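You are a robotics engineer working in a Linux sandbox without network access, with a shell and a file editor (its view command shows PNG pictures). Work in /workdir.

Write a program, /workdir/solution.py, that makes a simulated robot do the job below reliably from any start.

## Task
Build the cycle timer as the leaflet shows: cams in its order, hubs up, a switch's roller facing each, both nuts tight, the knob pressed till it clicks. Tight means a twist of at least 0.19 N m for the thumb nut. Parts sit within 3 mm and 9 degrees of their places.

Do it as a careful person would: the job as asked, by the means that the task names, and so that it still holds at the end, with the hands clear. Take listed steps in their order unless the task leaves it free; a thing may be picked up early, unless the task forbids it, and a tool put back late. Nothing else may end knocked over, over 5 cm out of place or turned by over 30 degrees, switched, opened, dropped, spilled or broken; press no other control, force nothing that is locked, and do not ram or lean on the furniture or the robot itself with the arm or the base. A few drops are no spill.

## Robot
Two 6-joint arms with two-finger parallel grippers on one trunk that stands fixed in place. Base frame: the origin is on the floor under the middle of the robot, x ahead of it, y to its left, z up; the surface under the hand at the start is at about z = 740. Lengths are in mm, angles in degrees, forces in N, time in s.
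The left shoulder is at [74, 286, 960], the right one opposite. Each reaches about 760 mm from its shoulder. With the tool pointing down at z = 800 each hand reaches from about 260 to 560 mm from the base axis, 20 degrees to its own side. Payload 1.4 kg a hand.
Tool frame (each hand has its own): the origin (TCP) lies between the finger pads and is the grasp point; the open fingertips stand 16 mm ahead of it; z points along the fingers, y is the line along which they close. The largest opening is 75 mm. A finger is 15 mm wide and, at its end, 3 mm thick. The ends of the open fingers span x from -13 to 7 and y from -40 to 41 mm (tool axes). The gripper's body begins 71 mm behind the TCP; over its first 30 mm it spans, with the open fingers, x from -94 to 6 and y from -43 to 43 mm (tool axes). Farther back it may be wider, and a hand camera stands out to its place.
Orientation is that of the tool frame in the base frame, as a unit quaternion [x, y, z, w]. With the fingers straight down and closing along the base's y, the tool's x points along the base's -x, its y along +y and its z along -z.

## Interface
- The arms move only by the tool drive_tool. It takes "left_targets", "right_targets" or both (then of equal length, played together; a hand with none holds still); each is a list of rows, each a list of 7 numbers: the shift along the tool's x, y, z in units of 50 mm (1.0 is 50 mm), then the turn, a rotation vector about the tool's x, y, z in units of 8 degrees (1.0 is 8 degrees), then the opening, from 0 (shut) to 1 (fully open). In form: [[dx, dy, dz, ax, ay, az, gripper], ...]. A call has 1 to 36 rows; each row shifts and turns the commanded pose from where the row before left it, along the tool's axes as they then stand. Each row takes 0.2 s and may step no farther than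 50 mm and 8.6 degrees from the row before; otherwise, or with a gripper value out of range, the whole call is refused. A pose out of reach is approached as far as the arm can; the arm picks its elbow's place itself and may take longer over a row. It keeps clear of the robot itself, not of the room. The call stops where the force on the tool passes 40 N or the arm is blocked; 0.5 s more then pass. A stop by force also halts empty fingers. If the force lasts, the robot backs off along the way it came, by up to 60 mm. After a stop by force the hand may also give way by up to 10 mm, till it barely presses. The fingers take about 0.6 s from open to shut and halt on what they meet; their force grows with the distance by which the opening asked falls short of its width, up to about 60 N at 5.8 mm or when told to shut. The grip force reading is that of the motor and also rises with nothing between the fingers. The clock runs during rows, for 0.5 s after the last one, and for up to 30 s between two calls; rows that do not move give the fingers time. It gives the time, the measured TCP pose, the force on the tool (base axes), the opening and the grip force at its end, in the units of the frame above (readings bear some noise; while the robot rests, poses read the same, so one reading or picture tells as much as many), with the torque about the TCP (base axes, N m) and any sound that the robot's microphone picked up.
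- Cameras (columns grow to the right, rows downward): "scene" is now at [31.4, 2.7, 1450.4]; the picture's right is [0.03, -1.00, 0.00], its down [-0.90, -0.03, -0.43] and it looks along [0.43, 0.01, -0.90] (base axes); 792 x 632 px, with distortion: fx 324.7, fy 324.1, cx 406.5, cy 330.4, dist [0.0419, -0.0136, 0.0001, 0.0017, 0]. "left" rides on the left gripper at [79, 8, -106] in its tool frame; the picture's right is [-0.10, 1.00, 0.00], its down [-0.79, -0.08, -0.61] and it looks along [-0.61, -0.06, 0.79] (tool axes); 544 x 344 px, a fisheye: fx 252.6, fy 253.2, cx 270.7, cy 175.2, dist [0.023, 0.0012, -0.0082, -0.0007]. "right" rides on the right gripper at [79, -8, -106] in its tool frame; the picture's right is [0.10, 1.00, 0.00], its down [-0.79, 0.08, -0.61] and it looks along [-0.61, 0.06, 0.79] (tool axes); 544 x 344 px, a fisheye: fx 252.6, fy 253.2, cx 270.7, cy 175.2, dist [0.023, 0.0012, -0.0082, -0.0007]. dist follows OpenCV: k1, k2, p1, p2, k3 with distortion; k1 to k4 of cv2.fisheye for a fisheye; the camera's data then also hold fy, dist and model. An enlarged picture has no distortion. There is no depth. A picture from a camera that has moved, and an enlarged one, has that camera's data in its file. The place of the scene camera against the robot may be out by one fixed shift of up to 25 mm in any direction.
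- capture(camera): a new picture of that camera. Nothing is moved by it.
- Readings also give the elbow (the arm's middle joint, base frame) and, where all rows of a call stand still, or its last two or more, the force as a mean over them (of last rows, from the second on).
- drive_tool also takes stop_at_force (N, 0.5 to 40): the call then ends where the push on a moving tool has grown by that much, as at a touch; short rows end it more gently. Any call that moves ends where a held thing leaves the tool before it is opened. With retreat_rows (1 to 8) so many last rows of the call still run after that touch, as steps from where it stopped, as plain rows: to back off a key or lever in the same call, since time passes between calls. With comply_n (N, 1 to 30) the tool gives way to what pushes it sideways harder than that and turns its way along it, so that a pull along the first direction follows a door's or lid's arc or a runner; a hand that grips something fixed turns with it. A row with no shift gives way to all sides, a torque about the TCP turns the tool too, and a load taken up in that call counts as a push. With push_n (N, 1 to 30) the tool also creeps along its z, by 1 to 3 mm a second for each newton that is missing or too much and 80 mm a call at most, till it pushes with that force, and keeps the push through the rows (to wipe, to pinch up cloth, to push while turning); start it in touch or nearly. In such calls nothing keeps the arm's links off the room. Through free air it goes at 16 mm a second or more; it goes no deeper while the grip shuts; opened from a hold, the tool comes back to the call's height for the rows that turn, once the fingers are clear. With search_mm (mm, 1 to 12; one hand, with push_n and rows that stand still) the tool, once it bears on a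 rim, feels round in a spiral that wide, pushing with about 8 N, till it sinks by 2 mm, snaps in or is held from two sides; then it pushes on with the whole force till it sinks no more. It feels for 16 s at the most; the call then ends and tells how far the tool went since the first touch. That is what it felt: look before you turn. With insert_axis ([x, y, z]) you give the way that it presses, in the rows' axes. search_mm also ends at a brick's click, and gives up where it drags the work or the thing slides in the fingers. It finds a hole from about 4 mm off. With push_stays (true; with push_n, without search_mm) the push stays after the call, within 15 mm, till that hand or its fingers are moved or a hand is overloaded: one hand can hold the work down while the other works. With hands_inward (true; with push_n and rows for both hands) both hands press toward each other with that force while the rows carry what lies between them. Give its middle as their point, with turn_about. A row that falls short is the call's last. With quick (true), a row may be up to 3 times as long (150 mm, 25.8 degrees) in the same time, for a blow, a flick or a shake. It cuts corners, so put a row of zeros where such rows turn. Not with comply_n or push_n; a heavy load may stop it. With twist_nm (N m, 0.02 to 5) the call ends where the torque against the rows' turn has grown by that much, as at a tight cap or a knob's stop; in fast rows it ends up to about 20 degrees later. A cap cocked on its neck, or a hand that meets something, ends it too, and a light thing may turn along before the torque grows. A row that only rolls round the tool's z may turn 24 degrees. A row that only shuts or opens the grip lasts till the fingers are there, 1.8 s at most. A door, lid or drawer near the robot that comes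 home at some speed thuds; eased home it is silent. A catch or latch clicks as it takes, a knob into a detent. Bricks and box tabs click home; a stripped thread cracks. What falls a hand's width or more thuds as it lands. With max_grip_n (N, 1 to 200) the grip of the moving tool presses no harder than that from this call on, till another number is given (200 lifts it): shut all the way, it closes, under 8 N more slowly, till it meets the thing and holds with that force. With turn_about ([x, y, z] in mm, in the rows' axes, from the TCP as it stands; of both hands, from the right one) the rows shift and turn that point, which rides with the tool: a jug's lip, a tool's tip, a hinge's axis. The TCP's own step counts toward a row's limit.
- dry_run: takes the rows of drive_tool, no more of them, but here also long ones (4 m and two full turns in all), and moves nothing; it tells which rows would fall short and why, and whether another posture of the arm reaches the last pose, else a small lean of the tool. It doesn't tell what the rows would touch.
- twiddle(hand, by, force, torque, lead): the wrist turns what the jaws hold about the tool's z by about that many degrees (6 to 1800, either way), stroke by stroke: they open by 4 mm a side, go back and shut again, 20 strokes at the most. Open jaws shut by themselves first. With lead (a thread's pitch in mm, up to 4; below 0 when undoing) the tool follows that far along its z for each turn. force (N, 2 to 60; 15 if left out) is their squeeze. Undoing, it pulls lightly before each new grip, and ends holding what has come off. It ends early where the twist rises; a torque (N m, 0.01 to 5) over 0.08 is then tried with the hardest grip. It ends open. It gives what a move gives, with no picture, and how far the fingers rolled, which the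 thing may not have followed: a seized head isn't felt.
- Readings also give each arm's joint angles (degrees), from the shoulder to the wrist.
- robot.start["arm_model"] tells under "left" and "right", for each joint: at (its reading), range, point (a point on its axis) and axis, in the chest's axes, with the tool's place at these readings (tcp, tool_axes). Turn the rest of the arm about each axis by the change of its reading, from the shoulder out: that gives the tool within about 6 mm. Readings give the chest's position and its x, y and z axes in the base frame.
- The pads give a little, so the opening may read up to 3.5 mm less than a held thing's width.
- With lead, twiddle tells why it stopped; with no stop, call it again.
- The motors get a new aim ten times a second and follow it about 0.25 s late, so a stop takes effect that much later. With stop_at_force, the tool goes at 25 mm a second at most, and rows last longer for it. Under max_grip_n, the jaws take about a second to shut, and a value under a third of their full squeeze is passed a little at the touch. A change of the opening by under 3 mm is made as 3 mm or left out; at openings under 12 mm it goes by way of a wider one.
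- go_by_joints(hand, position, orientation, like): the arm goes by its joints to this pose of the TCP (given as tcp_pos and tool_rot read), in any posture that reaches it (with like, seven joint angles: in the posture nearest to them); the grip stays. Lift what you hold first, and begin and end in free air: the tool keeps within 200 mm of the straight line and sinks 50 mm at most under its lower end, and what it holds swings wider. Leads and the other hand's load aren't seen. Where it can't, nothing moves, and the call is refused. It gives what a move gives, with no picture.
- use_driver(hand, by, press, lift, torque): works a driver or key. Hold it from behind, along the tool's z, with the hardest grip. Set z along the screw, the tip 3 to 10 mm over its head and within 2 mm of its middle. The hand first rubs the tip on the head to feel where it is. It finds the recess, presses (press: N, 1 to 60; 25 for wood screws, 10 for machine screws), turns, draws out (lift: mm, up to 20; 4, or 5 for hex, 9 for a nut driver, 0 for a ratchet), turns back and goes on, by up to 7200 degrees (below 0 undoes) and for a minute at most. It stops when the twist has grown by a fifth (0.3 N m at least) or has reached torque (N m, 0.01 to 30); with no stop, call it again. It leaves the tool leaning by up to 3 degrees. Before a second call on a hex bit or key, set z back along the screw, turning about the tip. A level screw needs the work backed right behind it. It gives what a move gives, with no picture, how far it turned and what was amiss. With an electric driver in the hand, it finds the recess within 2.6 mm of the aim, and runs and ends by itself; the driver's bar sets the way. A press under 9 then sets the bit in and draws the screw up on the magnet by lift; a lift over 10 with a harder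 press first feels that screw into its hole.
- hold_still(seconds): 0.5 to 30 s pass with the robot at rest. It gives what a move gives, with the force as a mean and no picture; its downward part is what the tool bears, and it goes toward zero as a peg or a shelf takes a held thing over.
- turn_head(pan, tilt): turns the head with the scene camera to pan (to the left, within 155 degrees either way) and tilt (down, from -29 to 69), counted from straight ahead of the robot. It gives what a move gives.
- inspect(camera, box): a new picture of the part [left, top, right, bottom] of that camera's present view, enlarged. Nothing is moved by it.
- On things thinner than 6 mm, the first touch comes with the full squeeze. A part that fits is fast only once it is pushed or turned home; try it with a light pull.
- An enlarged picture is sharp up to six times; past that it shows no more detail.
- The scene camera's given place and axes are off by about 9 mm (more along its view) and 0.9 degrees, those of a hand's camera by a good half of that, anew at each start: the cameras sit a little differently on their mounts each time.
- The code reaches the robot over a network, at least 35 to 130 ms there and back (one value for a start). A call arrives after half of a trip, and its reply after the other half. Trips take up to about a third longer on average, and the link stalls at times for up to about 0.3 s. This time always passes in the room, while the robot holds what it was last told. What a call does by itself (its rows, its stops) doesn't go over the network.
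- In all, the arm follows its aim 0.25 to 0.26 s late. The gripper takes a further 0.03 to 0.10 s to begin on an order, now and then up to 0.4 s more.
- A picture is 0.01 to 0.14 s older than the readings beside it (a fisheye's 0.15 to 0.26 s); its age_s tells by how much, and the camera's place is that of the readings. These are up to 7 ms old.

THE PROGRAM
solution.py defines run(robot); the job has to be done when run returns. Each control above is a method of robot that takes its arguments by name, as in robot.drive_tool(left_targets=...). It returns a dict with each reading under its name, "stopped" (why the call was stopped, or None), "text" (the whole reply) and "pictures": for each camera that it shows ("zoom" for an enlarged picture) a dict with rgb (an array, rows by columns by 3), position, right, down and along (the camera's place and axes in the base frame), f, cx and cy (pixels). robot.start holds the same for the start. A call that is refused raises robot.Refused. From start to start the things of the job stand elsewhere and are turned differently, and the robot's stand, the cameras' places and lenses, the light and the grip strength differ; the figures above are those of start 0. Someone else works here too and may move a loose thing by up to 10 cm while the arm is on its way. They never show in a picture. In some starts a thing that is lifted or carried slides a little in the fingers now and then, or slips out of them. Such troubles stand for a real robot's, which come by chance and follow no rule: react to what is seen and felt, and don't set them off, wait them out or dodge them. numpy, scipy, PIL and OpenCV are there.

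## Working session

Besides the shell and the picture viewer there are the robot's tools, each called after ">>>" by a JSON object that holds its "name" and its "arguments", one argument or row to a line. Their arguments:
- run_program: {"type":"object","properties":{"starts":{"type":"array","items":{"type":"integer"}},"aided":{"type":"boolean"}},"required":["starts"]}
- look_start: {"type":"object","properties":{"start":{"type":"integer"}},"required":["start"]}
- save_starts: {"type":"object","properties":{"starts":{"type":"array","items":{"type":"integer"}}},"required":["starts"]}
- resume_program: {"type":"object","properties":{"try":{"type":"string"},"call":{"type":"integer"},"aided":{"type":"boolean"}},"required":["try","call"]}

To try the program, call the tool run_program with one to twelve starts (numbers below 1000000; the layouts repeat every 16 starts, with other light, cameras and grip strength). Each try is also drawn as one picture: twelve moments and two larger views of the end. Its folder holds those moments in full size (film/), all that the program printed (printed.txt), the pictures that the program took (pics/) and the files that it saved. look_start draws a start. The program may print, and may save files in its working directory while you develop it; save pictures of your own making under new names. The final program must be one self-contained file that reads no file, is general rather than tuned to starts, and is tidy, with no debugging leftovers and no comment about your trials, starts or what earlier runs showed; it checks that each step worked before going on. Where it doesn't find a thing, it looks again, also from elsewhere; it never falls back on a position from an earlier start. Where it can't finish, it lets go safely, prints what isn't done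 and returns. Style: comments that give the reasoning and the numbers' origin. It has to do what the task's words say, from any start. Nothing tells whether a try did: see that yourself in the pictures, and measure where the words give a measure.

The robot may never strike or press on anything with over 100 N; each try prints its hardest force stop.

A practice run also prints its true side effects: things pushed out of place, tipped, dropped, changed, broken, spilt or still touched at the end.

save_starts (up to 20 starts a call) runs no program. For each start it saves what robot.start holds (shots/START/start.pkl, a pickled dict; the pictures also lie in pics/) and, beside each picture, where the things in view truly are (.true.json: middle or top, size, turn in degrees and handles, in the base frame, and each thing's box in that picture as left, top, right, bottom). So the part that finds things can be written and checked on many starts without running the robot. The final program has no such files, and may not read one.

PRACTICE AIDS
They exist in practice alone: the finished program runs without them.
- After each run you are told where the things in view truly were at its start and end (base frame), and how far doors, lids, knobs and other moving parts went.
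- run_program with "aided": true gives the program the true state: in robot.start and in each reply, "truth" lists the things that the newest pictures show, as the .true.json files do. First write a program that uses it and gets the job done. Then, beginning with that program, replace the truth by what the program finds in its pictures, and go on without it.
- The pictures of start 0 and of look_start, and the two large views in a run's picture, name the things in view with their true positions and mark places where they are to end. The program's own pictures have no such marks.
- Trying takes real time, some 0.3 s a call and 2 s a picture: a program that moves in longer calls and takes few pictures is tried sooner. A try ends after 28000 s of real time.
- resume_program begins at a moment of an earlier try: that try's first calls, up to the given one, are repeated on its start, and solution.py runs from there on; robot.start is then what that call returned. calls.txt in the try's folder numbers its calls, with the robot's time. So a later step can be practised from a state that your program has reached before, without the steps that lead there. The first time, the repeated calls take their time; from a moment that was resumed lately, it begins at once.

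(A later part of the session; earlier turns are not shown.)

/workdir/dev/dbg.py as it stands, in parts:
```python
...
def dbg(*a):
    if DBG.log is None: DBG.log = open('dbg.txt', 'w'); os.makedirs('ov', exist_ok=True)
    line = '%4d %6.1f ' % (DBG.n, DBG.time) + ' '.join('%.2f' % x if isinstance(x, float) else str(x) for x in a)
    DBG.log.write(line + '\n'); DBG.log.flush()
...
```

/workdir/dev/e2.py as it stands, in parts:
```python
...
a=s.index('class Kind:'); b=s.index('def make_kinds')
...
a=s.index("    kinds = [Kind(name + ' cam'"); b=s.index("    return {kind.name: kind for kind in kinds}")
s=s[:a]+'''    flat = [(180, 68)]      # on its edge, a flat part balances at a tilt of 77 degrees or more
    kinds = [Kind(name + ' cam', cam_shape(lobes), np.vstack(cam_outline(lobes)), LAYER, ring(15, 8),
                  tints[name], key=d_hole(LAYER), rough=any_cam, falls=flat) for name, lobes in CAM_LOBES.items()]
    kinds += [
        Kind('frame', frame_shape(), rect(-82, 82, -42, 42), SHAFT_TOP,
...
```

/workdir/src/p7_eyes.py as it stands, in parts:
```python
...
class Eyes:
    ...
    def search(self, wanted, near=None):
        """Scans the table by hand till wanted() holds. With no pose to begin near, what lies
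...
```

```bash
cd /workdir && awk '/STEP 13/,/STEP 15/' runs/030_start95/dbg.txt | cut -c1-220 | head -120
```

```text
 462  649.3 ==== STEP 13 thumb nut  real 1680 cpu 91
 462  649.3 plan thumb nut left cost 3.4 0 (0, 0) [434.91 366.22] None
 463  651.5 route (0, 1, 7, 6) 0.00
 465  655.2 fit measure thumb nut score 0.67 n 211 misfit 0.23 spread [ 2.43  2.35  0.91  0.25  0.26 18.31]
 465  655.2 learn thumb nut left score 0.67 surprise 1.9 [-2.71  2.47 -1.08  0.04 -0.03 -0.52]
 467  659.4 settle [ 0.13 -0.34  0.04  0.15  0.4   0.08] droop [-0.01  0.64  0.07  0.01 -0.3  -0.01] at [10. 44. 94. 37. -2.  7.]
 468  661.0 stroke 1.96 [-0.05  1.25 -0.03 -0.18  0.04 -0.15] aim 1.10 [-1.6, -0.3, 2.4]
 468  661.0 pick off [ 0.08  1.73 -0.24 -0.45  0.01 -0.15]
 469  662.1 grip 23.80 24.53 52.20
 471  663.5 fit load thumb nut score 0.64 n 136 [ 0.19 -0.24 -0.45 -0.17  0.26  0.04]
 471  663.5 turn cost 2.50 short 1.00
 472  664.5 route (0, 5, 11, 9) 0.00
 474  667.4 fit load thumb nut score 0.66 n 135 [-0.48  0.13  0.42  0.2   0.63 -0.1 ]
 475  667.4 fit measure frame score 0.67 n 638 misfit 0.00 spread [1.34 1.34 0.95 0.25 0.25 0.25]
 475  667.4 learn frame left score 0.67 surprise 1.8 [ 1.58 -0.72 -0.81 -0.27 -0.53  0.29]
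 477  671.9 settle [ 0.06 -0.02  0.16 -0.26  0.1   0.13] droop [ 0.03  0.52  0.09  0.07 -0.16  0.02] at [-26.  45.  66.  65.  -2. -20.]
 478  671.9 fit load thumb nut score 0.64 n 136 [ 0.17 -0.14 -0.19 -0.5   0.05  0.15]
 479  671.9 fit measure frame score 0.70 n 616 misfit 0.00 spread [1.27 1.25 0.94 0.25 0.25 0.25]
 479  671.9 learn frame left score 0.70 surprise 1.9 [ 0.95 -0.14 -0.39 -0.22 -0.63  0.41]
 479  671.9 miss 0.63 [ 0.55 -0.31 11.63 -0.41 -0.25 -0.04] height 5.0
 480  674.0 stroke 2.12 [-0.04  1.45  0.22  0.04 -0.34 -0.13] aim 1.05 [-3.2, 1.8, -0.3]
 481  674.0 fit load thumb nut score 0.67 n 136 [ 0.25  0.06 -0.08  0.31 -0.7  -0.05]
 482  674.0 fit measure frame score 0.68 n 604 misfit 0.00 spread [1.24 1.22 0.94 0.25 0.25 0.25]
 482  674.0 learn frame left score 0.68 surprise 1.7 [ 1.11 -1.01 -0.5  -0.2  -0.51  0.34]
 482  674.0 CONTACT thumb nut [-0.97 -0.53  7.1  -0.29 -0.04  0.08] depth 5.9 cam [-87.35   6.17] (0, 0)
 485  677.1 fit measure frame score 0.67 n 605 misfit 0.00 spread [1.34 1.33 0.94 0.25 0.25 0.25]
 485  677.1 learn frame left score 0.67 surprise 1.8 [-0.22 -0.31 -0.55 -0.32 -0.37  0.5 ]
 485  677.1 fit seat thumb nut score 0.76 n 210 [-0.3  -0.55  4.54  1.39 -1.01 -0.04] [0.25 0.74 0.75 0.75 0.76 0.18 0.15 0.12 0.15]
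 485  677.1 turning left 450.00 225.00 [  0. 168.   0.]
 486  678.4 route (0, 0, 5, 4) 0.00
 488  681.6 fit measure frame score 0.72 n 630 misfit 0.00 spread [1.18 1.41 1.11 0.25 0.25 0.25]
 488  681.6 learn frame left score 0.72 surprise 1.7 [ 1.99 -0.07 -0.39 -0.15 -0.21 -0.09]
 488  681.6 fit seat thumb nut score 0.82 n 221 [-0.26 -0.16  5.04  0.28 -0.51  0.  ] [0.17 0.81 0.81 0.82 0.82 0.82 0.15 0.11 0.16]
 491  692.4 turned 225.00 [ 0.2  -0.77  0.05 -0.08 -0.03 -0.57] [-0.08, -0.02, 0.04]
 495  701.5 fit measure frame score 0.76 n 561 misfit 0.00 spread [1.14 1.37 1.12 0.25 0.25 0.25]
 495  701.5 learn frame left score 0.76 surprise 1.4 [ 0.24 -0.38 -0.69 -0.37 -0.2   0.21]
 495  701.5 fit seat thumb nut score 0.76 n 226 [-0.37 -0.12  4.55  0.3  -0.75  0.15] [0.17 0.75 0.76 0.76 0.76 0.76 0.13 0.13 0.13]
 497  710.7 turned 225.00 [ 0.63  0.27 -3.78 -0.61  0.23 -0.57] [0.1, 0.09, 0.05]
 501  719.8 fit measure frame score 0.72 n 582 misfit 0.00 spread [1.14 1.37 1.11 0.25 0.25 0.25]
 501  719.8 learn frame left score 0.72 surprise 1.6 [-0.16 -0.28 -0.4  -0.36 -0.22  0.24]
 501  719.8 fit seat thumb nut score 0.75 n 226 [-0.37 -0.14  3.89  0.29 -0.74 -0.02] [0.74 0.74 0.75 0.75 0.75 0.17 0.16 0.15 0.13]
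 503  729.1 turned 225.00 [-0.16  0.12 -3.18 -0.21 -0.03 -0.2 ] [-0.09, -0.07, 0.04]
 507  738.2 fit measure frame score 0.73 n 581 misfit 0.00 spread [1.14 1.37 1.11 0.25 0.25 0.25]
 507  738.2 learn frame left score 0.73 surprise 1.8 [-0.26 -0.37 -0.63 -0.4  -0.22  0.29]
 507  738.2 fit seat thumb nut score 0.77 n 226 [-0.4  -0.17  3.36  0.25 -0.74 -0.03] [0.76 0.76 0.77 0.77 0.77 0.15 0.15 0.15 0.18]
 509  747.5 turned 225.00 [-1.33  0.28 -3.52 -0.19 -0.1  -0.15] [-0.1, -0.13, 0.02]
 513  756.6 fit measure frame score 0.73 n 565 misfit 0.00 spread [1.13 1.36 1.11 0.25 0.25 0.25]
 513  756.6 learn frame left score 0.73 surprise 1.9 [-0.06 -0.67 -0.98 -0.48 -0.21  0.31]
 513  756.6 fit seat thumb nut score 0.75 n 226 [-0.43 -0.12  2.64  0.27 -0.74 -0.14] [0.75 0.75 0.75 0.75 0.15 0.13 0.12 0.12 0.19]
 515  765.9 turned 225.00 [-0.59  0.17 -3.17 -0.13 -0.12 -0.38] [-0.2, -0.11, 0.07]
 519  775.0 fit measure frame score 0.72 n 557 misfit 0.00 spread [1.13 1.36 1.11 0.25 0.25 0.25]
 519  775.0 learn frame left score 0.72 surprise 1.8 [-0.25 -0.84 -0.84 -0.46 -0.2   0.29]
 519  775.0 fit seat thumb nut score 0.76 n 226 [-0.42 -0.16  2.05  0.3  -0.87  0.02] [0.75 0.75 0.76 0.76 0.18 0.18 0.12 0.16 0.2 ]
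 521  779.0 turned 29.00 [ 0.36 -0.5  -5.4   0.37  0.12 -0.17] [0.1, 0.09, 0.03]
 522  780.8 turned 58.00 [-0.01 -0.74 -4.83  0.51  0.13 -0.34] [0.03, 0.04, 0.04]
 523  782.6 turned 87.00 [-0.04 -2.03 -5.01  0.56 -0.03 -0.23] [0.21, 0.1, 0.0]
 524  784.4 turned 116.00 [-0.99 -2.01 -4.24  0.21 -0.15 -0.36] [0.23, 0.02, 0.06]
 525  786.2 turned 145.00 [-1.55 -1.18 -3.9  -0.05 -0.6  -0.19] [-0.03, -0.03, 0.03]
 526  787.9 turned 174.00 [-2.27 -0.49 -3.7  -0.35 -0.54 -0.21] [0.02, 0.02, 0.05]
 527  789.7 turned 203.00 [-1.15  0.4  -3.51 -0.31 -0.22 -0.29] [-0.04, -0.05, 0.01]
 528  791.2 turned 225.00 [-0.48  0.33 -3.66 -0.24 -0.07 -0.03] [0.02, 0.03, 0.0]
 532  800.4 fit measure frame score 0.74 n 553 misfit 0.00 spread [1.13 1.36 1.11 0.25 0.25 0.25]
 532  800.4 learn frame left score 0.74 surprise 1.8 [-0.28 -0.7  -0.54 -0.45 -0.22  0.31]
 532  800.4 fit seat thumb nut score 0.77 n 226 [-0.44 -0.12  1.4   0.28 -0.82 -0.03] [0.76 0.77 0.77 0.77 0.16 0.13 0.12 0.15 0.15]
 534  804.2 turned 29.00 [ 0.74 -0.19 -4.42  0.69  0.    0.07] [0.0, -0.09, 0.08]
 535  806.0 turned 58.00 [ 1.19 -1.24 -4.7   0.41 -0.03 -0.3 ] [0.17, 0.06, 0.08]
 536  807.8 turned 87.00 [ 0.53 -1.32 -4.45  0.42 -0.02 -0.3 ] [0.15, 0.03, 0.07]
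 537  809.5 turned 116.00 [-0.2  -2.19 -3.89  0.3  -0.17 -0.35] [0.09, -0.05, 0.09]
 538  811.3 turned 145.00 [-1.32 -1.98 -3.49  0.06 -0.38 -0.17] [0.0, 0.02, 0.07]
 539  813.0 turned 174.00 [-1.66 -0.51 -2.95 -0.05 -0.52 -0.54] [0.05, 0.06, 0.05]
 540  814.8 turned 203.00 [-1.51  0.44 -2.31 -0.29 -0.2  -0.26] [-0.16, -0.2, 0.04]
 541  816.4 turned 225.00 [-1.26  0.29 -2.89 -0.24 -0.05 -0.26] [0.07, 0.08, 0.06]
 545  825.5 fit measure frame score 0.74 n 557 misfit 0.00 spread [1.13 1.36 1.11 0.25 0.25 0.25]
 545  825.5 learn frame left score 0.74 surprise 1.6 [-0.02 -0.9  -0.21 -0.45 -0.16  0.33]
 545  825.5 fit seat thumb nut score 0.76 n 212 [-0.44 -0.12  0.81  0.37 -0.88 -0.06] [0.76 0.76 0.76 0.15 0.15 0.13 0.1  0.17 0.11]
 547  829.3 turned 29.00 [-0.24 -0.41 -4.07  0.53  0.1  -0.35] [0.13, 0.19, -0.01]
 548  831.1 turned 58.00 [ 0.73 -1.62 -3.91  0.56  0.15 -0.16] [0.21, 0.12, 0.05]
 549  832.8 turned 87.00 [-0.6  -1.8  -3.73  0.46 -0.03 -0.4 ] [0.26, 0.09, 0.04]
 550  834.6 turned 116.00 [-1.41 -2.   -3.17  0.23 -0.17 -0.43] [0.17, -0.05, 0.06]
 551  836.4 turned 145.00 [-1.85 -1.09 -2.76  0.08 -0.58 -0.58] [0.12, -0.13, 0.07]
 552  838.1 turned 174.00 [-1.4   0.4  -2.42 -0.18 -0.57 -0.35] [0.08, 0.02, 0.06]
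 553  839.9 turned 203.00 [-1.29  0.06 -2.47 -0.29 -0.51 -0.24] [-0.12, -0.16, 0.03]
 554  841.5 turned 225.00 [-1.43  0.18 -2.46 -0.38 -0.12 -0.22] [0.1, 0.15, -0.01]
 558  850.6 fit measure frame score 0.74 n 566 misfit 0.00 spread [1.13 1.36 1.11 0.25 0.25 0.25]
 558  850.6 learn frame left score 0.74 surprise 1.6 [-0.16 -0.51 -0.42 -0.42 -0.18  0.24]
 558  850.6 fit seat thumb nut score 0.78 n 212 [-0.45 -0.14  0.15  0.37 -0.95  0.02] [0.78 0.78 0.78 0.15 0.15 0.15 0.17 0.15 0.12]
 560  854.4 turned 29.00 [ 0.76 -0.26 -5.99  0.37  0.14 -0.05] [0.09, 0.15, 0.05]
 561  856.2 turned 58.00 [ 1.27 -0.73 -5.6   0.53  0.16 -0.13] [0.19, 0.03, 0.02]
 562  857.9 turned 87.00 [ 0.66 -1.28 -5.59  0.44  0.11 -0.37] [0.2, 0.02, 0.05]
 563  859.7 turned 116.00 [-0.04 -1.9  -5.06  0.26 -0.02 -0.41] [0.07, 0.0, -0.02]
 564  861.5 turned 145.00 [-1.03 -1.51 -4.52  0.23 -0.51 -0.68] [0.0, 0.01, 0.03]
 565  863.2 turned 174.00 [-1.49 -0.59 -4.   -0.11 -0.46 -0.52] [0.02, 0.03, 0.04]
 566  865.0 turned 203.00 [-1.49  0.35 -4.09 -0.55 -0.25 -0.3 ] [0.03, 0.13, 0.01]
 567  866.5 turned 225.00 [-1.04  0.77 -4.01 -0.44  0.1  -0.3 ] [0.07, 0.11, 0.06]
 571  875.6 fit measure frame score 0.72 n 559 misfit 0.00 spread [1.12 1.36 1.11 0.25 0.25 0.25]
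 571  875.6 learn frame left score 0.72 surprise 2.0 [-0.22 -0.71 -0.72 -0.49 -0.2   0.38]
 571  875.6 fit seat thumb nut score 0.81 n 212 [-0.5  -0.12 -0.44  0.38 -0.9   0.01] [0.81 0.81 0.14 0.17 0.15 0.12 0.15 0.14 0.1 ]
 573  879.9 turned 29.00 [ 0.   -0.19 -6.13  0.4  -0.06  0.09] [-0.04, -0.04, 0.05]
 574  881.7 turned 58.00 [ 0.31 -0.66 -5.93  0.36  0.04  0.04] [0.15, 0.03, 0.08]
 575  883.6 turned 87.00 [-0.29 -1.69 -5.65  0.47 -0.08 -0.11] [0.21, 0.08, 0.11]
 576  885.4 turned 116.00 [-1.01 -2.31 -4.95  0.39 -0.37 -0.28] [0.03, 0.01, 0.09]
 577  887.1 turned 145.00 [-1.78 -2.   -4.63  0.   -0.49 -1.17] [-0.02, 0.05, 0.12]
 578  888.9 turned 174.00 [-3.57 -0.55 -3.86 -0.07 -0.86 -1.44] [0.03, -0.08, 0.22]
 582  896.6 fit measure frame score 0.72 n 549 misfit 0.00 spread [1.12 1.36 1.11 0.25 0.25 0.25]
 582  896.6 learn frame left score 0.72 surprise 1.6 [ 0.51 -0.71 -0.55 -0.52 -0.17  0.18]
 582  896.6 fit seat thumb nut score 0.80 n 212 [-0.53 -0.13 -0.76  0.35 -1.   -0.02] [0.8  0.8  0.11 0.12 0.12 0.1  0.12 0.11 0.11]
 583  899.7 settle [-0.27 -0.24  0.09 -0.02  0.18 -0.14] droop [ 0.06  0.51  0.14 -0.03 -0.12  0.06] at [ -26.   39.   80.   63.    9. -111.]
 585  902.0 wring 2.00 [0.0, 0.11, 0.12] [0.2, -1.7, 0.6] 52.50 J6 -109.41 1.07 [ 0.16  0.6  -1.33]
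 586  903.2 wring 4.00 [0.07, -0.07, 0.1] [2.4, -2.4, -0.2] 51.70 J6 -107.52 1.22 [ 0.25  0.15 -1.5 ]
 587  904.3 wring 6.00 [-0.05, 0.13, 0.17] [-0.7, 1.5, 0.1] 52.20 J6 -106.09 1.83 [ 1.23  0.38 -1.54]
 588  905.5 wring 8.00 [-0.07, -0.13, 0.28] [1.3, -1.5, -0.9] 52.10 J6 -104.38 2.17 [ 0.93 -0.01 -1.55]
 589  906.7 wring 10.00 [0.09, 0.03, 0.34] [-1.7, 0.7, 0.1] 52.20 J6 -102.86 2.70 [ 0.92  0.07 -1.26]
 590  907.8 wring 11.30 [0.06, 0.09, 0.35] [0.2, -0.5, 2.8] 51.80 J6 -101.66 2.82 [ 0.87 -0.02 -1.42]
 591  909.0 wring 12.60 [0.06, 0.07, 0.38] [0.1, -0.6, 2.0] 51.70 J6 -100.58 3.08 [ 0.9  -0.03 -1.31]
 592  910.1 wring 13.90 [0.03, 0.06, 0.37] [0.4, -0.9, 1.8] 52.20 J6 -99.21 3.03 [ 1.    0.03 -1.45]
 593  911.3 wring 15.20 [0.15, 0.07, 0.43] [0.7, -2.1, 0.6] 51.70 J6 -97.91 3.06 [ 1.02  0.02 -1.45]
 597  916.6 ==== STEP 14 thumb nut  real 3269 cpu 101
 597  916.6 plan thumb nut left cost 18.8 330 (30, 0) [555.76 -36.51] None
 598  917.7 route (0, 1, 3, 3) 0.00
 600  921.3 fit measure thumb nut score 0.74 n 234 misfit 0.26 spread [ 2.45  2.1   1.07  0.26  0.26 16.61]
```

```bash
cd /workdir && awk '/STEP 14/,/STEP 15/' runs/030_start95/dbg.txt | cut -c1-200 | grep -v "learn\|turned\|wring" | head -90
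```

```text
 597  916.6 ==== STEP 14 thumb nut  real 3269 cpu 101
 597  916.6 plan thumb nut left cost 18.8 330 (30, 0) [555.76 -36.51] None
 598  917.7 route (0, 1, 3, 3) 0.00
 600  921.3 fit measure thumb nut score 0.74 n 234 misfit 0.26 spread [ 2.45  2.1   1.07  0.26  0.26 16.61]
 602  925.4 settle [ 0.07  0.02 -0.21  0.13  0.17 -0.06] droop [-0.04  0.43  0.17 -0.03 -0.06  0.01] at [-35.  67.  52.  28.   0.  -7.]
 603  927.0 stroke 1.23 [-0.01  0.41  0.49 -0.3  -0.11  0.04] aim 1.29 [-0.5, 1.5, 2.8]
 603  927.0 pick off [-0.08  0.77 -0.35 -0.08 -0.07 -0.08]
 604  928.1 grip 24.00 24.54 51.70
 606  929.5 fit load thumb nut score 0.79 n 172 [-1.    0.77  0.18  0.8  -1.11 -0.05]
 606  929.5 turn cost 2.87 short 1.00
 607  930.4 route (0, 4, 7, 6) 0.00
 609  933.3 fit load thumb nut score 0.79 n 172 [ 0.06 -0.05 -0.03 -0.08 -0.06 -0.21]
 610  933.3 fit measure frame score 0.74 n 702 misfit 0.00 spread [1.26 1.23 1.12 0.26 0.26 0.25]
 612  937.6 settle [-0.03 -0.18  0.5   0.05  0.09 -0.1 ] droop [-0.01  0.44  0.1   0.01 -0.   -0.01] at [ -6.  16. 113.  19. -12.  12.]
 613  937.6 fit load thumb nut score 0.78 n 171 [-0.02  0.06  0.02  0.1  -0.07 -0.17]
 614  937.6 fit measure frame score 0.72 n 730 misfit 0.00 spread [1.2  1.2  1.11 0.26 0.26 0.25]
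 614  937.6 miss 2.71 [-1.6   2.18 11.58  0.12  0.16  0.08] height 4.6
 615  940.6 settle [-0.08 -0.04 -0.18  0.4   0.14 -0.11] droop [-0.02  0.37  0.27  0.03  0.03 -0.04] at [ -6.  16. 113.  19. -12.  12.]
 616  940.6 fit load thumb nut score 0.80 n 172 [-0.05 -0.02  0.02 -0.13  0.06 -0.07]
 617  940.6 fit measure frame score 0.73 n 735 misfit 0.00 spread [1.2  1.19 1.1  0.26 0.26 0.25]
 617  940.6 miss 1.07 [-1.06 -0.14 11.61  0.02  0.28  0.08] height 7.2
 618  943.8 settle [-0.09  0.22 -0.38 -0.15  0.1  -0.07] droop [-0.05  0.36  0.21  0.17  0.08 -0.08] at [ -6.  16. 113.  19. -12.  12.]
 619  943.8 fit load thumb nut score 0.79 n 172 [ 0.06 -0.01 -0.02  0.05 -0.04 -0.22]
 620  943.8 fit measure frame score 0.72 n 734 misfit 0.00 spread [1.19 1.19 1.09 0.26 0.26 0.25]
 620  943.8 miss 4.68 [ 4.41 -1.57 11.62 -0.    0.35 -0.39] height 6.2
 621  946.8 settle [-0.01  0.02  0.12 -0.19  0.27  0.05] droop [-0.08  0.43  0.08  0.12  0.11 -0.11] at [ -6.  15. 115.  18. -11.  12.]
 622  946.8 fit load thumb nut score 0.79 n 172 [ 0.02 -0.03 -0.02 -0.06  0.05 -0.25]
 623  946.8 fit measure frame score 0.73 n 738 misfit 0.00 spread [1.19 1.18 1.11 0.26 0.26 0.25]
 623  946.8 miss 2.04 [-1.18  1.66 11.59  0.18 -0.76 -0.06] height 6.4
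 624  949.9 settle [-0.15 -0.2   0.02  0.22 -0.01 -0.1 ] droop [-0.09  0.44  0.12  0.05  0.21 -0.09] at [ -6.  16. 113.  19. -11.  12.]
 625  949.9 fit load thumb nut score 0.76 n 171 [-0.02  0.03  0.01  0.02 -0.03 -0.08]
 626  949.9 fit measure frame score 0.75 n 737 misfit 0.00 spread [1.2  1.18 1.09 0.26 0.26 0.25]
 626  949.9 miss 2.49 [-1.92 -1.59 11.61  0.03  0.14 -0.22] height 7.5
 627  953.0 settle [-0.03 -0.05 -0.17  0.07  0.09 -0.16] droop [-0.14  0.37  0.13  0.13  0.2  -0.13] at [ -6.  16. 113.  19. -11.  11.]
 628  953.0 fit load thumb nut score 0.79 n 171 [ 0.03 -0.03 -0.02 -0.04  0.02 -0.21]
 629  953.0 fit measure frame score 0.75 n 735 misfit 0.00 spread [1.19 1.18 1.09 0.26 0.26 0.25]
 629  953.0 miss 0.83 [ 0.83  0.   11.61 -0.15  0.01 -0.11] height 7.2
 630  955.1 stroke 2.58 [ 0.17  1.22  0.12 -0.23 -0.1   0.07] aim 1.90 [-2.4, 0.5, 5.2]
 631  955.1 fit load thumb nut score 0.81 n 171 [-0.11  0.09  0.06  0.11  0.17 -0.19]
 632  955.1 fit measure frame score 0.75 n 702 misfit 0.00 spread [1.18 1.17 1.09 0.26 0.25 0.25]
 632  955.1 CONTACT thumb nut [ 1.91  0.12 13.   -0.32 -0.03 -0.47] depth 0.0 cam [-105.45   69.66] (0, 0)
 634  961.4 fit load thumb nut score 0.78 n 173 [-0.24  0.01  0.05  0.17  1.11 -0.31]
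 635  961.4 fit measure frame score 0.75 n 717 misfit 0.00 spread [1.16 1.16 1.08 0.26 0.25 0.25]
 635  961.4 WIGGLED thumb nut [ 5.58 -1.3  12.99 -0.51  0.16 -0.48] depth 0.0
 637  965.6 settle [-0.04 -0.03  0.09 -0.19  0.19 -0.19] droop [-0.15  0.35  0.07  0.16  0.24 -0.18] at [ -7.  15. 115.  16. -10.  10.]
 638  965.6 fit load thumb nut score 0.79 n 173 [ 0.06 -0.04 -0.04  0.01  0.06 -0.29]
 639  965.6 fit measure frame score 0.74 n 703 misfit 0.00 spread [1.18 1.16 1.09 0.26 0.25 0.25]
 639  965.6 miss 1.45 [ 0.16 -1.45 11.58  0.35 -0.11  0.  ] height 5.5
 640  968.7 settle [ 0.21  0.36  0.03 -0.33 -0.27  0.22] droop [-0.16  0.34  0.1   0.09  0.3  -0.25] at [ -6.  15. 115.  16. -11.  10.]
 641  968.7 fit load thumb nut score 0.80 n 174 [-0.01 -0.02  0.   -0.08  0.04 -0.27]
 642  968.7 fit measure frame score 0.74 n 738 misfit 0.00 spread [1.18 1.16 1.09 0.26 0.25 0.25]
 642  968.7 miss 1.40 [ 1.39 -0.24 11.56 -0.3  -0.24 -0.52] height 4.0
 643  971.7 settle [ 0.07 -0.13  0.3   0.15 -0.13  0.03] droop [-0.09  0.47  0.11 -0.03  0.21 -0.17] at [ -6.  15. 115.  16. -10.  10.]
 644  971.7 fit load thumb nut score 0.83 n 174 [ 0.01  0.   -0.    0.01  0.01 -0.27]
 645  971.7 fit measure frame score 0.74 n 736 misfit 0.00 spread [1.19 1.16 1.1  0.26 0.25 0.25]
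 645  971.7 miss 3.04 [-1.98  2.3  11.59 -0.01  0.26 -0.03] height 5.8
 646  974.7 settle [-0.06 -0.16  0.21 -0.07  0.04  0.07] droop [-0.07  0.42  0.22  0.02  0.16 -0.16] at [ -7.  15. 115.  16. -10.  10.]
 647  974.7 fit load thumb nut score 0.79 n 174 [ 0.   -0.01 -0.   -0.01  0.03 -0.25]
 648  974.7 fit measure frame score 0.74 n 704 misfit 0.00 spread [1.19 1.16 1.09 0.26 0.25 0.25]
 648  974.7 miss 1.17 [-0.71 -0.94 11.59  0.01 -0.08 -0.52] height 6.3
 649  976.8 stroke 2.45 [-0.13  1.42 -0.39  0.15  0.12 -0.05] aim 1.56 [-3.6, 0.7, 4.9]
 650  976.8 fit load thumb nut score 0.81 n 174 [-0.14  0.07  0.08  0.25  0.44 -0.17]
 651  976.8 fit measure frame score 0.76 n 702 misfit 0.00 spread [1.17 1.15 1.08 0.26 0.25 0.25]
 651  976.8 CONTACT thumb nut [ 1.04 -0.95 12.72  0.11  0.33 -0.75] depth 0.3 cam [-109.09   66.03] (0, 0)
 653  983.1 fit load thumb nut score 0.81 n 174 [-0.08  0.02  0.03  0.13  0.49 -0.09]
 654  983.1 fit measure frame score 0.71 n 665 misfit 0.00 spread [1.14 1.13 1.07 0.26 0.25 0.25]
 654  983.1 WIGGLED thumb nut [ 4.94 -5.53  6.08 -0.36 -0.25 -0.42] depth 6.9
 655  984.7 TEXT drive_tool heard: thud
 657  986.3 fit measure frame score 0.73 n 663 misfit 0.00 spread [1.23 1.19 1.09 0.26 0.25 0.25]
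 657  986.3 fit seat thumb nut score 0.23 n 229 [ 0.84  0.1   0.82 -0.24  0.19 -0.  ] [0.2  0.21 0.17 0.16 0.11 0.15 0.17 0.19 0.16]
 658  988.0 route (0, 0, 10, 10) 0.00
 660  989.6 fit measure frame score 0.75 n 559 misfit 0.00 spread [1.52 1.53 0.98 0.25 0.25 0.25]
 660  989.6 fit seat thumb nut score 0.11 n 210 [-0.05  0.02  9.29 -0.05 -0.12  0.  ] [0.08 0.06 0.06 0.07 0.08 0.11 0.11 0.11 0.06]
 661  990.9 route (0, 0, 3, 3) 0.00
 663  993.8 fit measure frame score 0.75 n 553 misfit 0.00 spread [1.53 1.62 0.96 0.25 0.25 0.25]
 663  993.8 fit seat thumb nut score 0.14 n 206 [-0.09  0.07 -0.25 -0.23 -0.23 -0.01] [0.14 0.12 0.11 0.12 0.12 0.1  0.08 0.08 0.07]
 664  995.1 route (0, 0, 3, 3) 0.00
 666 1000.7 fit measure frame score 0.81 n 437 misfit 0.00 spread [1.56 1.56 0.85 0.25 0.25 0.25]
 666 1000.7 fit seat thumb nut score 0.11 n 198 [ 0.06 -0.08 -0.24  0.21  0.17  0.01] [0.11 0.1  0.1  0.09 0.09 0.08 0.08 0.08 0.07]
 666 1000.7 TROUBLE the thumb nut is not on its seat 
 669 1003.8 route (0, 0, 3, 3) 0.00
 671 1007.2 fit spot thumb nut score 0.65 n 265 0.53 [502.51 239.19 768.46] 81.30 lie 90
 671 1007.2 drag thumb nut left [502.51 239.19] [ 2.49 75.81] tilt 10
 672 1011.2 route (0, 0, 4, 3) 0.00
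 674 1013.0 fit fallen thumb nut 0 score 0.14 n 179 [-1.97 19.93  2.25 -0.06 -0.01 -0.05]
 674 1013.0 fit fallen thumb nut 52 score 0.20 n 209 [-1.86 16.85 -0.76 -0.   -0.01 70.15]
 674 1013.0 fit fallen thumb nut 90 score 0.14 n 137 [-17.51   9.65  -1.3   -0.01   0.15  -0.03]
 674 1013.0 fit fallen thumb nut 180 score 0.10 n 251 [-4.61 17.39 -1.08 -0.01  0.01  0.01]
 675 1014.3 route (0, 0, 8, 8) 0.00
 677 1015.9 fit spot thumb nut score 0.70 n 176 0.61 [588.65 212.95 742.5 ] 166.35 lie 52
```

```bash
cd /workdir && cat src/p8_job.py
```

```text
# ---------------------------------------------------------------------------- the job

# The twist at which a nut counts as tight, as it is read: the 0.19 N m asked for, up to
# 0.08 of the wrist's own friction, and a margin.
TIGHT = .34
FIRM = .4       # what is aimed at; much above it the hardest grip slips
SNUG = .13      # more than a free nut ever reads; the lighter grip slips at about 0.2


class Builder:
    def __init__(self, robot):
        self.link, self.world = Link(robot), World()
        self.arms = {side: Arm(self.link, self.world, side) for side in SIDE}
        self.eyes = Eyes(self.link, self.world, self.arms)
        self.steps = None       # those of the leaflet that are still to do

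    def prepare(self):
        self.stand_back()
        self.eyes.sight_platform()
        cams = self.eyes.read_leaflet()
        for _ in self.eyes.glances():
            self.eyes.survey()
            if self.world.frame.mapped:
                break
        else:
            raise Trouble('the frame was not found')
        self.steps = seats_in_order(cams)
        try:
            self.eyes.search(lambda: not self.eyes.missing())
        except MISHAPS as trouble:      # what is still missing is sought again at its step
            print('While looking for the parts:', trouble)

    def build(self):
        if dbg_restore(self) is None:  # DEV
            self.prepare()  # DEV
        # FINAL self.prepare()
        while self.steps:
            dbg_checkpoint(self)  # DEV
            self.do_step(*self.steps[0])
            self.steps.pop(0)

    def do_step(self, name, seat):
        self.link.sounds = ''
        for attempts_left in range(7, -1, -1):
            try:
                if attempts_left < 7:
                    self.recover(seat)
                if seat.thing is None:
                    self.fit(self.fetch(name, seat), seat)
                return self.finish(seat)
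            except MISHAPS as trouble:
                print(f'At the {name}: {trouble}')
                dbg('TROUBLE', trouble, '' if isinstance(trouble, Trouble) else traceback.format_exc())  # DEV
                if not attempts_left:
                    raise

    def recover(self, seat):
        """Gets the hands empty and clear, to go on with a step afresh."""
        for arm in self.arms.values():
            if not arm.parked:
                arm.confirm_aim()
                arm.set_opening(arm.opening)        # gives a slipping part time to fall
                if arm.has_lost_load() or not arm.load:
                    self.let_go(arm, seat)
                if not self.rise(arm):      # the fingers have hold of something that is fast
                    self.let_go(arm, seat)
                    self.rise(arm)
                if arm.load:
                    self.put_down(arm)
        frame = self.world.frame
        if frame.last_seen is not None:
            self.stand_back()
            self.eyes.find_frame(frame.last_seen, 110.)
            frame.last_seen = None

    def stand_back(self):
        for arm in self.arms.values():
            arm.park()

    def leave_off(self):
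        """Ends with the hands empty and clear, as far as that can be done."""
        for _ in range(3):
            try:
                if self.steps:
                    self.recover(self.steps[0][1])
                return self.stand_back()
            except MISHAPS as trouble:
                print('While clearing the hands:', trouble)

    def let_go(self, arm, seat):
        """Opens the fingers. A part that they had over its seat may well be on it now."""
        thing, arm.load = arm.load, None
        if thing:
            thing.lose(arm.tool, falling=True)
            if thing.target is not None and norm((arm.tool - self.world.place(self.world.frame))[:2, 3]) < 110:
                seat.thing, thing.seat = thing, thing.target
            dbg_look(self, arm)  # DEV
        if arm.opening < arm.read('width'):
            arm.set_opening(opening_for(arm.read('width'), PLAY_AT_SEAT))

    def rise(self, arm):
        """Straight up out of whatever the hand is in; tells whether it came free."""
        frame, tool = self.world.place(self.world.frame), arm.tool
        near_frame = norm((tool - frame)[:2, 3]) < 130
        height = frame[2, 3] + SHAFT_TOP + 40 if near_frame else self.world.table + HOVER + 12
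        for z in np.arange(tool[2, 3], height - 3, 18.) + 18:
            goal = shift(z=min(z, height) - tool[2, 3]) @ tool
            if joint_margin(self.world.joints(arm.side, goal)) < -1:
                break       # no higher at this reach; the way on will lead inward
            arm.glide(goal)
            if arm.tool[2, 3] < goal[2, 3] - 9:
                arm.glide(arm.tool)
                return False
        return True

    # Getting hold of a part.

    def fetch(self, name, seat):
        """Gets a part of that name into a hand that can fit it; gives the arm."""
        for _ in range(12):
            loose = [thing for thing in self.world.named(name) if thing.seat is None]
            for thing in loose:
                if not thing.mapped and (thing.last_seen is not None or not any(t.mapped for t in loose)):
                    self.eyes.find(thing)
            legs = [(plan(self.world, thing, seat), thing) for thing in loose if thing.mapped]
            leg, thing = min(legs, key=lambda option: option[0][0] if option[0] else np.inf)
            if not leg:
                self.drag(thing)
                continue
            _, side, grasp, spot = leg
            dbg('plan', name, side, 'cost %.1f' % leg[0], grasp.yaw, grasp.tilt, self.world.place(thing)[:2, 3], None if spot is None else spot[:2, 3])  # DEV
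            was_calibrated = self.arms[side].calibrated
            arm = self.eyes.ready(side)
            arm.opening = opening_for(grasp.width, PLAY_AT_PICK)
            seen = self.hover(arm, thing, grasp.T) if was_calibrated else None
            # One that fell onto something is laid flat first, where it is better seen which way up it is.
            lies_well = thing.kind is thing.kind.upright and not (thing.has_fallen and thing.rest)
            if seen is not None and self.pick(arm, thing, grasp, seen):
                if spot is None and lies_well:
                    return arm
                self.put_down(arm, spot)
        raise Trouble(f'the {name} could not be picked up')

    def hover(self, arm, thing, tool):
        """Where the part is seen from over the tool's pose; None if the plan has to be made anew."""
        kind, planned = thing.kind, self.world.place(thing)
        above = shift(z=HOVER) @ planned @ tool
        _, look = lookout(self.world, arm.side, self.world.obstacles(), planned @ tool)
        arm.travel(arm.joints_for(look))
        seen = (self.eyes.measure_fallen if thing.has_fallen else self.eyes.measure)(arm, thing)
        if seen is None:
            thing.lose(planned, falling=thing.rest > 0 and not thing.has_fallen)
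            thing.failed_grasps.append(planned @ tool)
            return None
        if not kind.repeats:
            seen = seen @ pose(rz(yaw_of(inv(seen) @ planned)))
        change = untwist(inv(planned) @ seen)
        if thing.kind is not kind or norm(change[:3]) > 12 or norm(change[3:]) > 7:
            return None
        if norm(look - above) > 1:
            arm.glide(above)
        return pose(rz(change[5]) @ planned[:3, :3], seen[:3, 3])

    def pick(self, arm, thing, grasp, seen):
        """Grips and lifts the part; tells whether it came along."""
        goal = seen @ grasp.T
        arm.glide(shift(z=10) @ goal)
        arm.poise(goal, 6.)
        arm.stroke(6.5, 0. if thing.rest else 1.)       # a light touch finds the table's height
        held = inv(arm.tool) @ seen
        dbg('pick off', untwist(inv(goal) @ arm.tool))  # DEV
        if (arm.tool - goal)[2, 3] < 7.5:       # else a finger has come down on something
            arm.set_opening(0.)
        dbg('grip', arm.read('width'), grasp.width, arm.read('grasp_force'))  # DEV
        if not -5 < arm.read('width') - grasp.width < 3:
            arm.set_opening(opening_for(grasp.width, PLAY_AT_PICK))
            arm.glide(shift(z=HOVER) @ goal)
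            thing.failed_grasps.append(goal)
            return False
        held[1, 3] = inv(grasp.T)[1, 3]     # the fingers have centred it
        arm.load, arm.held = thing, held
        thing.mapped, thing.target, thing.stance = False, None, pose()
        arm.glide(shift(z=HOVER) @ goal)
        self.eyes.measure_load(arm, just_taken=True)
        return True

    def drag(self, thing):
        """Slides a part to a better place under the shut fingertips."""
        dragging = plan_dragging(self.world, thing)
        if not dragging:
            thing.lose(self.world.place(thing))     # it may have been mistaken
            raise Trouble(f'the {thing.name} is out of reach')
        side, touch, way = dragging
        dbg('drag', thing.name, side, self.world.place(thing)[:2, 3], way, 'tilt %.0f' % (180 - tilt_of(touch)))  # DEV
        arm = self.eyes.ready(side)
        arm.opening = AJAR
        seen = self.hover(arm, thing, touch)
        if seen is not None:
            arm.set_opening(0.)
            arm.glide(shift(z=10) @ seen @ touch)
            arm.poise(seen @ touch, 6.)
            arm.stroke(9., .7)
            arm.drag(way, 5.)
            dbg('dragged', arm.tool[:3, 3], arm.read('force'))  # DEV
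            dbg_look(self, arm)  # DEV
            thing.lose(shift(*.7 * way) @ seen, falling=thing.rest + thing.kind.height > LAYER)
            arm.glide(shift(z=25) @ arm.tool)

    def put_down(self, arm, spot=None):
        thing, width = arm.load, arm.read('width')
        spot = nearest_spot(self.world, arm) if spot is None else spot
        goal = spot @ inv(arm.held)
        goal = shift(z=max(0, self.world.table - tips_of(goal, width))) @ goal
        dbg('put down', thing.name, spot[:3, 3], 'tilt %.0f' % tilt_of(spot @ thing.kind.lie), self.world.joints(arm.side, goal).round())  # DEV
        arm.travel(arm.joints_for(shift(z=HOVER) @ goal))
        arm.glide(shift(z=-2) @ goal, step=3., may_stop=True)
        self.world.put(thing, arm.tool @ arm.held, (3, 3, 3))
        thing.relays += 1
        if tilt_of(spot) > 5:
            thing.lose(spot, falling=True)
        arm.load = None
        arm.set_opening(opening_for(width, PLAY_AT_PICK))
        arm.glide(shift(z=HOVER) @ goal)

    # Fitting it.

    def choose_turn(self, arm, seat):
        """The best of the part's right poses for the way it is held, and the height over
        that at which to let go."""
        world, options = self.world, []
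        obstacles = world.obstacles()
        for turn in seat_turns(arm.load.kind):
            target = seat.pose @ pose(rz(turn))
            tool = world.place(world.frame) @ target @ inv(arm.held)
            cost, short = seat_cost(obstacles, tool, arm.read('width'), seat.slides, SLACK)
            options.append((cost + reach_cost(world, arm.side, tool, seat.rise, SLACK), turn, short, target))
        cost, _, short, target = min(options)
        dbg('turn cost', cost, 'short', short)  # DEV
        if not np.isfinite(cost):
            raise Trouble(f'the {arm.load.name} is held so that it cannot be fitted')
        return target, short

    def sight(self, arm):
        """Looks at the held part and the frame from one pose, so that the readings' errors
        cancel; gives the frame's pose."""
        self.eyes.measure_load(arm)
        seen = self.eyes.measure(arm, self.world.frame)
        if seen is None:
            self.world.frame.last_seen = self.world.place(self.world.frame)
            raise Trouble('the frame is not where it was')
        return seen

    def fit(self, arm, seat):
        """Puts the held part over its shaft, pins or stud and lets it go there."""
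        thing = arm.load
        target, short = self.choose_turn(arm, seat)
        frame, thing.target = self.world.place(self.world.frame), target

        def at(height, aside=(0., 0.)):
            """The tool's pose with the part that far over its seat."""
            return frame @ shift(*aside, height) @ target @ inv(arm.held)

        def part(q):
            """The part's pose in the frame's axes."""
            return inv(frame) @ self.world.tool(arm.side, q) @ arm.held

        def depth():
            return seat.entry - part(arm.q)[2, 3]
        entry = seat.entry - seat.pose[2, 3]
        arm.travel(arm.joints_for(at(entry + 22)))
        frame = self.sight(arm)
        bias = np.zeros(2)
        for offset in ((0, 0), (0, 0), (-1.6, 0), (1.6, 0), (0, 1.4), (0, -1.4)):
            aside = bias + (rz(yaw_of(inv(frame) @ arm.tool)) @ (*offset, 0))[:2]
            arm.glide(at(entry + 9, aside))
            for look in range(6):
                arm.poise(at(entry - 1.5, aside), 8.)
                frame = self.sight(arm)
                ahead = part(arm.q + arm.shoulder_turn(arm.q, 1.5 - depth()))
                miss = norm((apply(ahead, seat.holes) - apply(target, seat.holes))[:, :2] - aside, axis=1).max()
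                dbg('miss %.2f' % miss, untwist(inv(target) @ ahead), 'height %.1f' % -depth())  # DEV
                if miss < .8 + .15 * look:
                    break
            arm.stroke(8 - depth(), .4)
            frame = self.sight(arm)
            dbg('CONTACT', thing.name, untwist(inv(target) @ part(arm.q)), 'depth %.1f' % depth(), 'cam', (inv(frame @ target) @ arm.tool @ self.world.mounts[arm.side])[:2, 3], offset)  # DEV
            if depth() < seat.sure:
                # A sighting errs mostly along the line of sight. A part that is held up is truly
                # at depth 0, so the depth at which it is seen tells by how much.
                ray = part(arm.q)[:3, 3] - apply(inv(frame) @ arm.tool, EYE)
                bias = np.clip(depth(), -3, 3) * ray[:2] / -ray[2]
                arm.wiggle(at(entry - 6, bias), 4.)
                frame = self.sight(arm)
                dbg('WIGGLED', thing.name, untwist(inv(target) @ part(arm.q)), 'depth %.1f' % depth())  # DEV
            if depth() > seat.sure:
                break
        else:
            raise Trouble(f'the {thing.name} did not go on')
        if seat.slides:
            arm.glide(at(short - 2), step=8., may_stop=True, stop_at_force=20)
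            dbg('slid', untwist(inv(target) @ part(arm.q)), 'short', short, arm.read('force'))  # DEV
            if entry - depth() > short + 8:
                raise Trouble(f'the {thing.name} stuck on its way down')
        arm.load, seat.thing, thing.seat = None, thing, target
        arm.set_opening(opening_for(arm.read('width'), PLAY_AT_SEAT))
        arm.glide(at(entry + 22))

    def finish(self, seat):
        """Makes sure of a part that was let go on its seat, and fastens it if it is to be."""
        thing = seat.thing
        arm = next((arm for arm in self.arms.values() if not arm.parked), None)
        height = self.height_of(arm, seat)[0] if arm else None
        for roll in (0, 80, -80):       # it may be hidden from where the hand is
            if height is None:
                height = self.height_of(self.eyes.overlook(thing, roll), seat)[0]
        if height is None:
            seat.thing = None
            thing.lose(self.world.place(thing), falling=True)
            raise Trouble(f'the {thing.name} is not on its seat')
        if thing.name == 'thumb nut':
            self.screw_down(seat)
        elif thing.name == 'knob':
            self.press_home(seat)
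        elif height > 3:
            raise Trouble(f'the {thing.name} stands {height:.0f} mm over its seat')
        elif thing.name == 'top plate':
            self.world.frame.kind = CLOSED_FRAME

    def height_of(self, arm, seat):
        """How far over its seat a part is seen (None if it is not), and the frame as seen."""
        world, thing = self.world, seat.thing
        view = arm.look(apply(world.place(world.frame), corners_of(world.frame, 5)))
        frame = self.eyes.measure(arm, world.frame, view)
        if frame is None:
            return None, None
        home = inv(world.camera(view)) @ frame @ thing.target
        screens = self.eyes.screens(view, thing)
        fits = [fit_shape(thing.kind.shape, home @ shift(z=z), view, screens, (.5, .5, 3, 1.5, 1.5, 4), 2.)
                for z in np.arange(0, min(seat.entry - seat.pose[2, 3], 15), 1.5)]
        fit = max(fits, key=lambda fit: fit.score)
        if .2 < fit.score < .55:
            fit = nudge(thing.kind.shape, fit, view, screens, (.5, .5, 3, 1.5, 1.5, 4), (.8, .8, 1, 1, 1, 2))
        height = (inv(home) @ fit.T)[2, 3]
        dbg_fit('seat ' + thing.name, view, thing.kind.shape, fit, screens, untwist(inv(home) @ fit.T), np.array([f.score for f in fits]))  # DEV
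        if fit.score < thing.kind.least_score or height < -3:
            return None, frame
        # Under 2 mm it is the fit's own error, except for the parts that are yet to go down.
        thing.seat = thing.target @ shift(z=height if height > 2 or not seat.slides else 0.)
        return height, frame

    def watch(self, arm, seat):
        """The height of a part that is being fastened, and its pose as this arm sees it."""
        height, frame = self.height_of(arm, seat)
        if height is None:
            raise Trouble(f'the {seat.thing.name} was lost from sight')
        return height, frame @ seat.thing.seat

    # The nuts.

    def screw_down(self, seat):
        """Runs a nut down its stud, stroke by stroke, and tightens it."""
        nut = seat.thing
        side, grip, first, last = plan_turning(self.world, nut)
        dbg('turning', side, first, last, rotvec(grip))  # DEV
        arm, wide = self.eyes.ready(side), opening_for(2 * nut.kind.radius, PLAY_AT_NUT)
        arm.opening = wide
        arm.travel(arm.joints_for(shift(z=15) @ self.world.place(nut) @ pose(rz(first)) @ grip))
        height, axis = self.watch(arm, seat)
        arm.glide(axis @ pose(rz(first)) @ grip, step=8.)
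        # The thread's pitch is 1 mm; three turns more are allowed for it to catch.
        for _ in range(int(360 * (height + 3) / (first - last)) + 2):
            self.grip_nut(arm, nut, 30.)
            # On a nut that has come home the fingers slip and walk off it, so near its seat
            # (the height is seen to 2 mm at worst) the stroke is made in short pieces.
            piece = first - last if height > 1.8 + (first - last) / 360 else 29.
            yaw, home = first, False
            while yaw > last and not home:
                arm.orbit(axis @ shift(z=-1), grip, yaw, max(last, yaw - piece))
                yaw, home = max(last, yaw - piece), arm.read('ft_torque')[2] > SNUG
                dbg('turned', first - yaw, untwist(inv(axis @ pose(rz(yaw)) @ grip) @ arm.tool), arm.read('ft_torque'))  # DEV
            arm.set_opening(wide)
            arm.confirm_aim()
            arm.orbit(axis, grip, yaw, first)
            height, axis = self.watch(arm, seat)
            if height < 3 and (home or height < -1.5) and self.wring(arm, nut, axis, grip, first):
                self.rise(arm)
                return
        raise Trouble('a thumb nut did not come tight')

    def grip_nut(self, arm, nut, force):
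        arm.set_opening(0., force)
        if not -5 < arm.read('width') - 2 * nut.kind.radius < 3:
            raise Trouble('the fingers missed a thumb nut')

    def wring(self, arm, nut, axis, grip, first):
        """Turns on in small steps with the hardest grip; tells whether the nut came tight."""
        arm.settle(arm.joints_for(axis @ pose(rz(first)) @ grip))
        self.grip_nut(arm, nut, 200.)
        yaw, torques, most = first, [0.], 0.
        while most < FIRM and first - yaw < 32:
            step = 2. if most < .7 * FIRM else 1.3
            arm.orbit(axis, grip, yaw, yaw - step)
            yaw -= step
            torques.append(arm.read('ft_torque')[2])
            most = max(most, np.mean(torques[-2:]))     # one reading is off by some 0.03
            dbg('wring', first - yaw, arm.read('ft_torque'), arm.read('force'), arm.read('grasp_force'), 'J6', arm.q[5], arm.aim[5] - arm.q[5], untwist(inv(axis @ pose(rz(yaw)) @ grip) @ arm.tool)[:3])  # DEV
        arm.set_opening(opening_for(2 * nut.kind.radius, PLAY_AT_NUT))
        return most >= TIGHT

    # The knob.

    def press_home(self, seat):
        """Presses the knob with the shut fingertips, harder and harder, till it clicks."""
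        knob = seat.thing
        side, goal = plan_pressing(self.world, knob)
        arm, grip = self.eyes.ready(side), inv(self.world.place(knob)) @ goal
        arm.opening = AJAR
        arm.travel(arm.joints_for(shift(z=16) @ goal))
        _, at = self.watch(arm, seat)
        arm.set_opening(0.)
        arm.poise(at @ grip, 6.)
        arm.stroke(6.5, .7)
        touch = arm.q
        for force in range(6, 35, 4):       # push fits take up to 25 N; the robot stops at 40
            last = self.has_clicked()       # one step more makes sure that it is right down
            going = arm.bear_down(touch, force)
            dbg('press', force, arm.read('force'), untwist(inv(at) @ arm.tool @ inv(grip)))  # DEV
            if last or not going or arm.read('force')[2] > 31:
                break
        arm.bear_down(touch, 0.)
        arm.glide(shift(z=16) @ at @ grip)
        arm.set_opening(AJAR)
        if not self.has_clicked():
            raise Trouble('the knob did not click')

    def has_clicked(self):
        return 'snap' in self.link.sounds or 'click' in self.link.sounds


def run(robot):
    builder = Builder(robot)
    try:
        builder.build()
        print('The cycle timer is built.')
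    except MISHAPS as trouble:
        left = ', '.join(name for name, _ in builder.steps) if builder.steps else 'all of it'
        print(f'Stopped, because {trouble}. Not done: {left}.')
    finally:
        dbg('LEAVING', traceback.format_exc()[-1500:])  # DEV
        builder.leave_off()
        dbg_end(builder)  # DEV
```

```bash
cd /workdir && cat dev/t65.py; python3 - <<'E'
import glob,re,numpy as np,collections
rows=collections.defaultdict(list)
for f in sorted(glob.glob('runs/0[23][0-9]_start*/dbg.txt')):
    for l in open(f):
        m=re.search(r'(CONTACT|WIGGLED) (.*?) \[(.*?)\] depth (\S+)',l)
        if m:
            v=np.array(m.group(3).split(),float); d=float(m.group(4))
            if d>2.8: rows[m.group(2) if 'cam' not in m.group(2) else 'cam'].append((round(np.hypot(*v[:2]),1),d,f[5:16]))
for k,v in rows.items():
    v.sort(); print(k,len(v),np.percentile([a[0] for a in v],[50,90,99]).round(1),v[-5:])
E
grep -n "sure" src/p3_parts.py src/p4_map.py src/p5_plan.py
```

```text
import re,glob,collections,numpy as np,sys
D=collections.defaultdict(list); F=collections.defaultdict(list)
for run in sorted(glob.glob('/workdir/runs/'+sys.argv[1]+'*')):
    for l in open(run+'/dbg.txt'):
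        m=re.search(r'(CONTACT|WIGGLED) ([a-z ]+) \[.*depth (\S+)',l)
        if m: D['cam' if 'cam' in m[2] else m[2]].append(float(m[3]))
print(' '*14+' '.join('%3d'%k for k in range(-6,12)))
for k,v in D.items(): print('%-14s'%k+' '.join('%3s'%(n or '.') for n in np.histogram(v,np.arange(-6,13))[0]))
top plate 44 [1.  1.6 2.2] [(np.float64(1.6), 7.6, '020_start0/'), (np.float64(1.6), 8.6, '022_start43'), (np.float64(1.8), 4.7, '029_start76'), (np.float64(1.9), 4.2, '030_start92'), (np.float64(2.4), 8.3, '030_start91')]
dial 38 [0.8 1.5 1.9] [(np.float64(1.5), 8.6, '030_start91'), (np.float64(1.5), 10.3, '029_start75'), (np.float64(1.6), 7.5, '030_start92'), (np.float64(1.6), 8.6, '029_start69'), (np.float64(2.0), 8.8, '030_start82')]
knob 38 [1.  1.7 2.2] [(np.float64(1.7), 8.9, '030_start83'), (np.float64(1.8), 8.6, '029_start75'), (np.float64(2.0), 8.8, '030_start92'), (np.float64(2.1), 7.9, '024_start61'), (np.float64(2.2), 8.6, '029_start78')]
thumb nut 95 [0.8 1.7 4.4] [(np.float64(2.1), 8.6, '030_start91'), (np.float64(3.2), 4.3, '020_start9/'), (np.float64(3.3), 6.2, '024_start54'), (np.float64(4.2), 7.1, '024_start56'), (np.float64(7.4), 6.9, '030_start95')]
spacer 44 [1.1 2.2 3.9] [(np.float64(2.2), 12.2, '030_start89'), (np.float64(2.3), 15.0, '029_start68'), (np.float64(2.6), 13.3, '024_start54'), (np.float64(3.5), 4.0, '029_start69'), (np.float64(4.2), 9.1, '029_start69')]
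ratchet wheel 40 [0.6 0.9 1.1] [(np.float64(0.9), 9.9, '030_start93'), (np.float64(0.9), 15.1, '024_start50'), (np.float64(1.0), 10.0, '029_start75'), (np.float64(1.0), 10.1, '024_start57'), (np.float64(1.1), 7.3, '029_start64')]
switch 219 [0.8 1.9 2.8] [(np.float64(2.5), 10.9, '029_start65'), (np.float64(2.6), 9.1, '022_start33'), (np.float64(2.9), 17.2, '029_start68'), (np.float64(3.0), 10.2, '022_start33'), (np.float64(3.2), 16.0, '030_start84')]
cam 195 [0.5 1.  1.4] [(np.float64(1.3), 10.0, '024_start54'), (np.float64(1.4), 9.6, '024_start51'), (np.float64(1.4), 15.4, '024_start48'), (np.float64(1.7), 9.4, '030_start92'), (np.float64(1.8), 9.6, '029_start68')]
src/p3_parts.py:2:# All sizes were measured in close pictures. A part's origin is on its underside, and its
src/p3_parts.py:414:    # Its own measures are known to a few millimetres only.
src/p4_map.py:11:        self.turn_is_sure = self.has_fallen = False
src/p5_plan.py:363:    depth past which it is surely on them."""
src/p5_plan.py:364:    def seat(x, z, entry, holes, slides=True, sure=3.5):
src/p5_plan.py:365:        return SimpleNamespace(pose=shift(x, 0, z), entry=entry, rise=entry - z + 18, sure=sure,
src/p5_plan.py:372:        return seat(PINS_X, z, PINS_TOP, [[0, -PINS_Y, 0], [0, PINS_Y, 0]], sure=5.5)
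```

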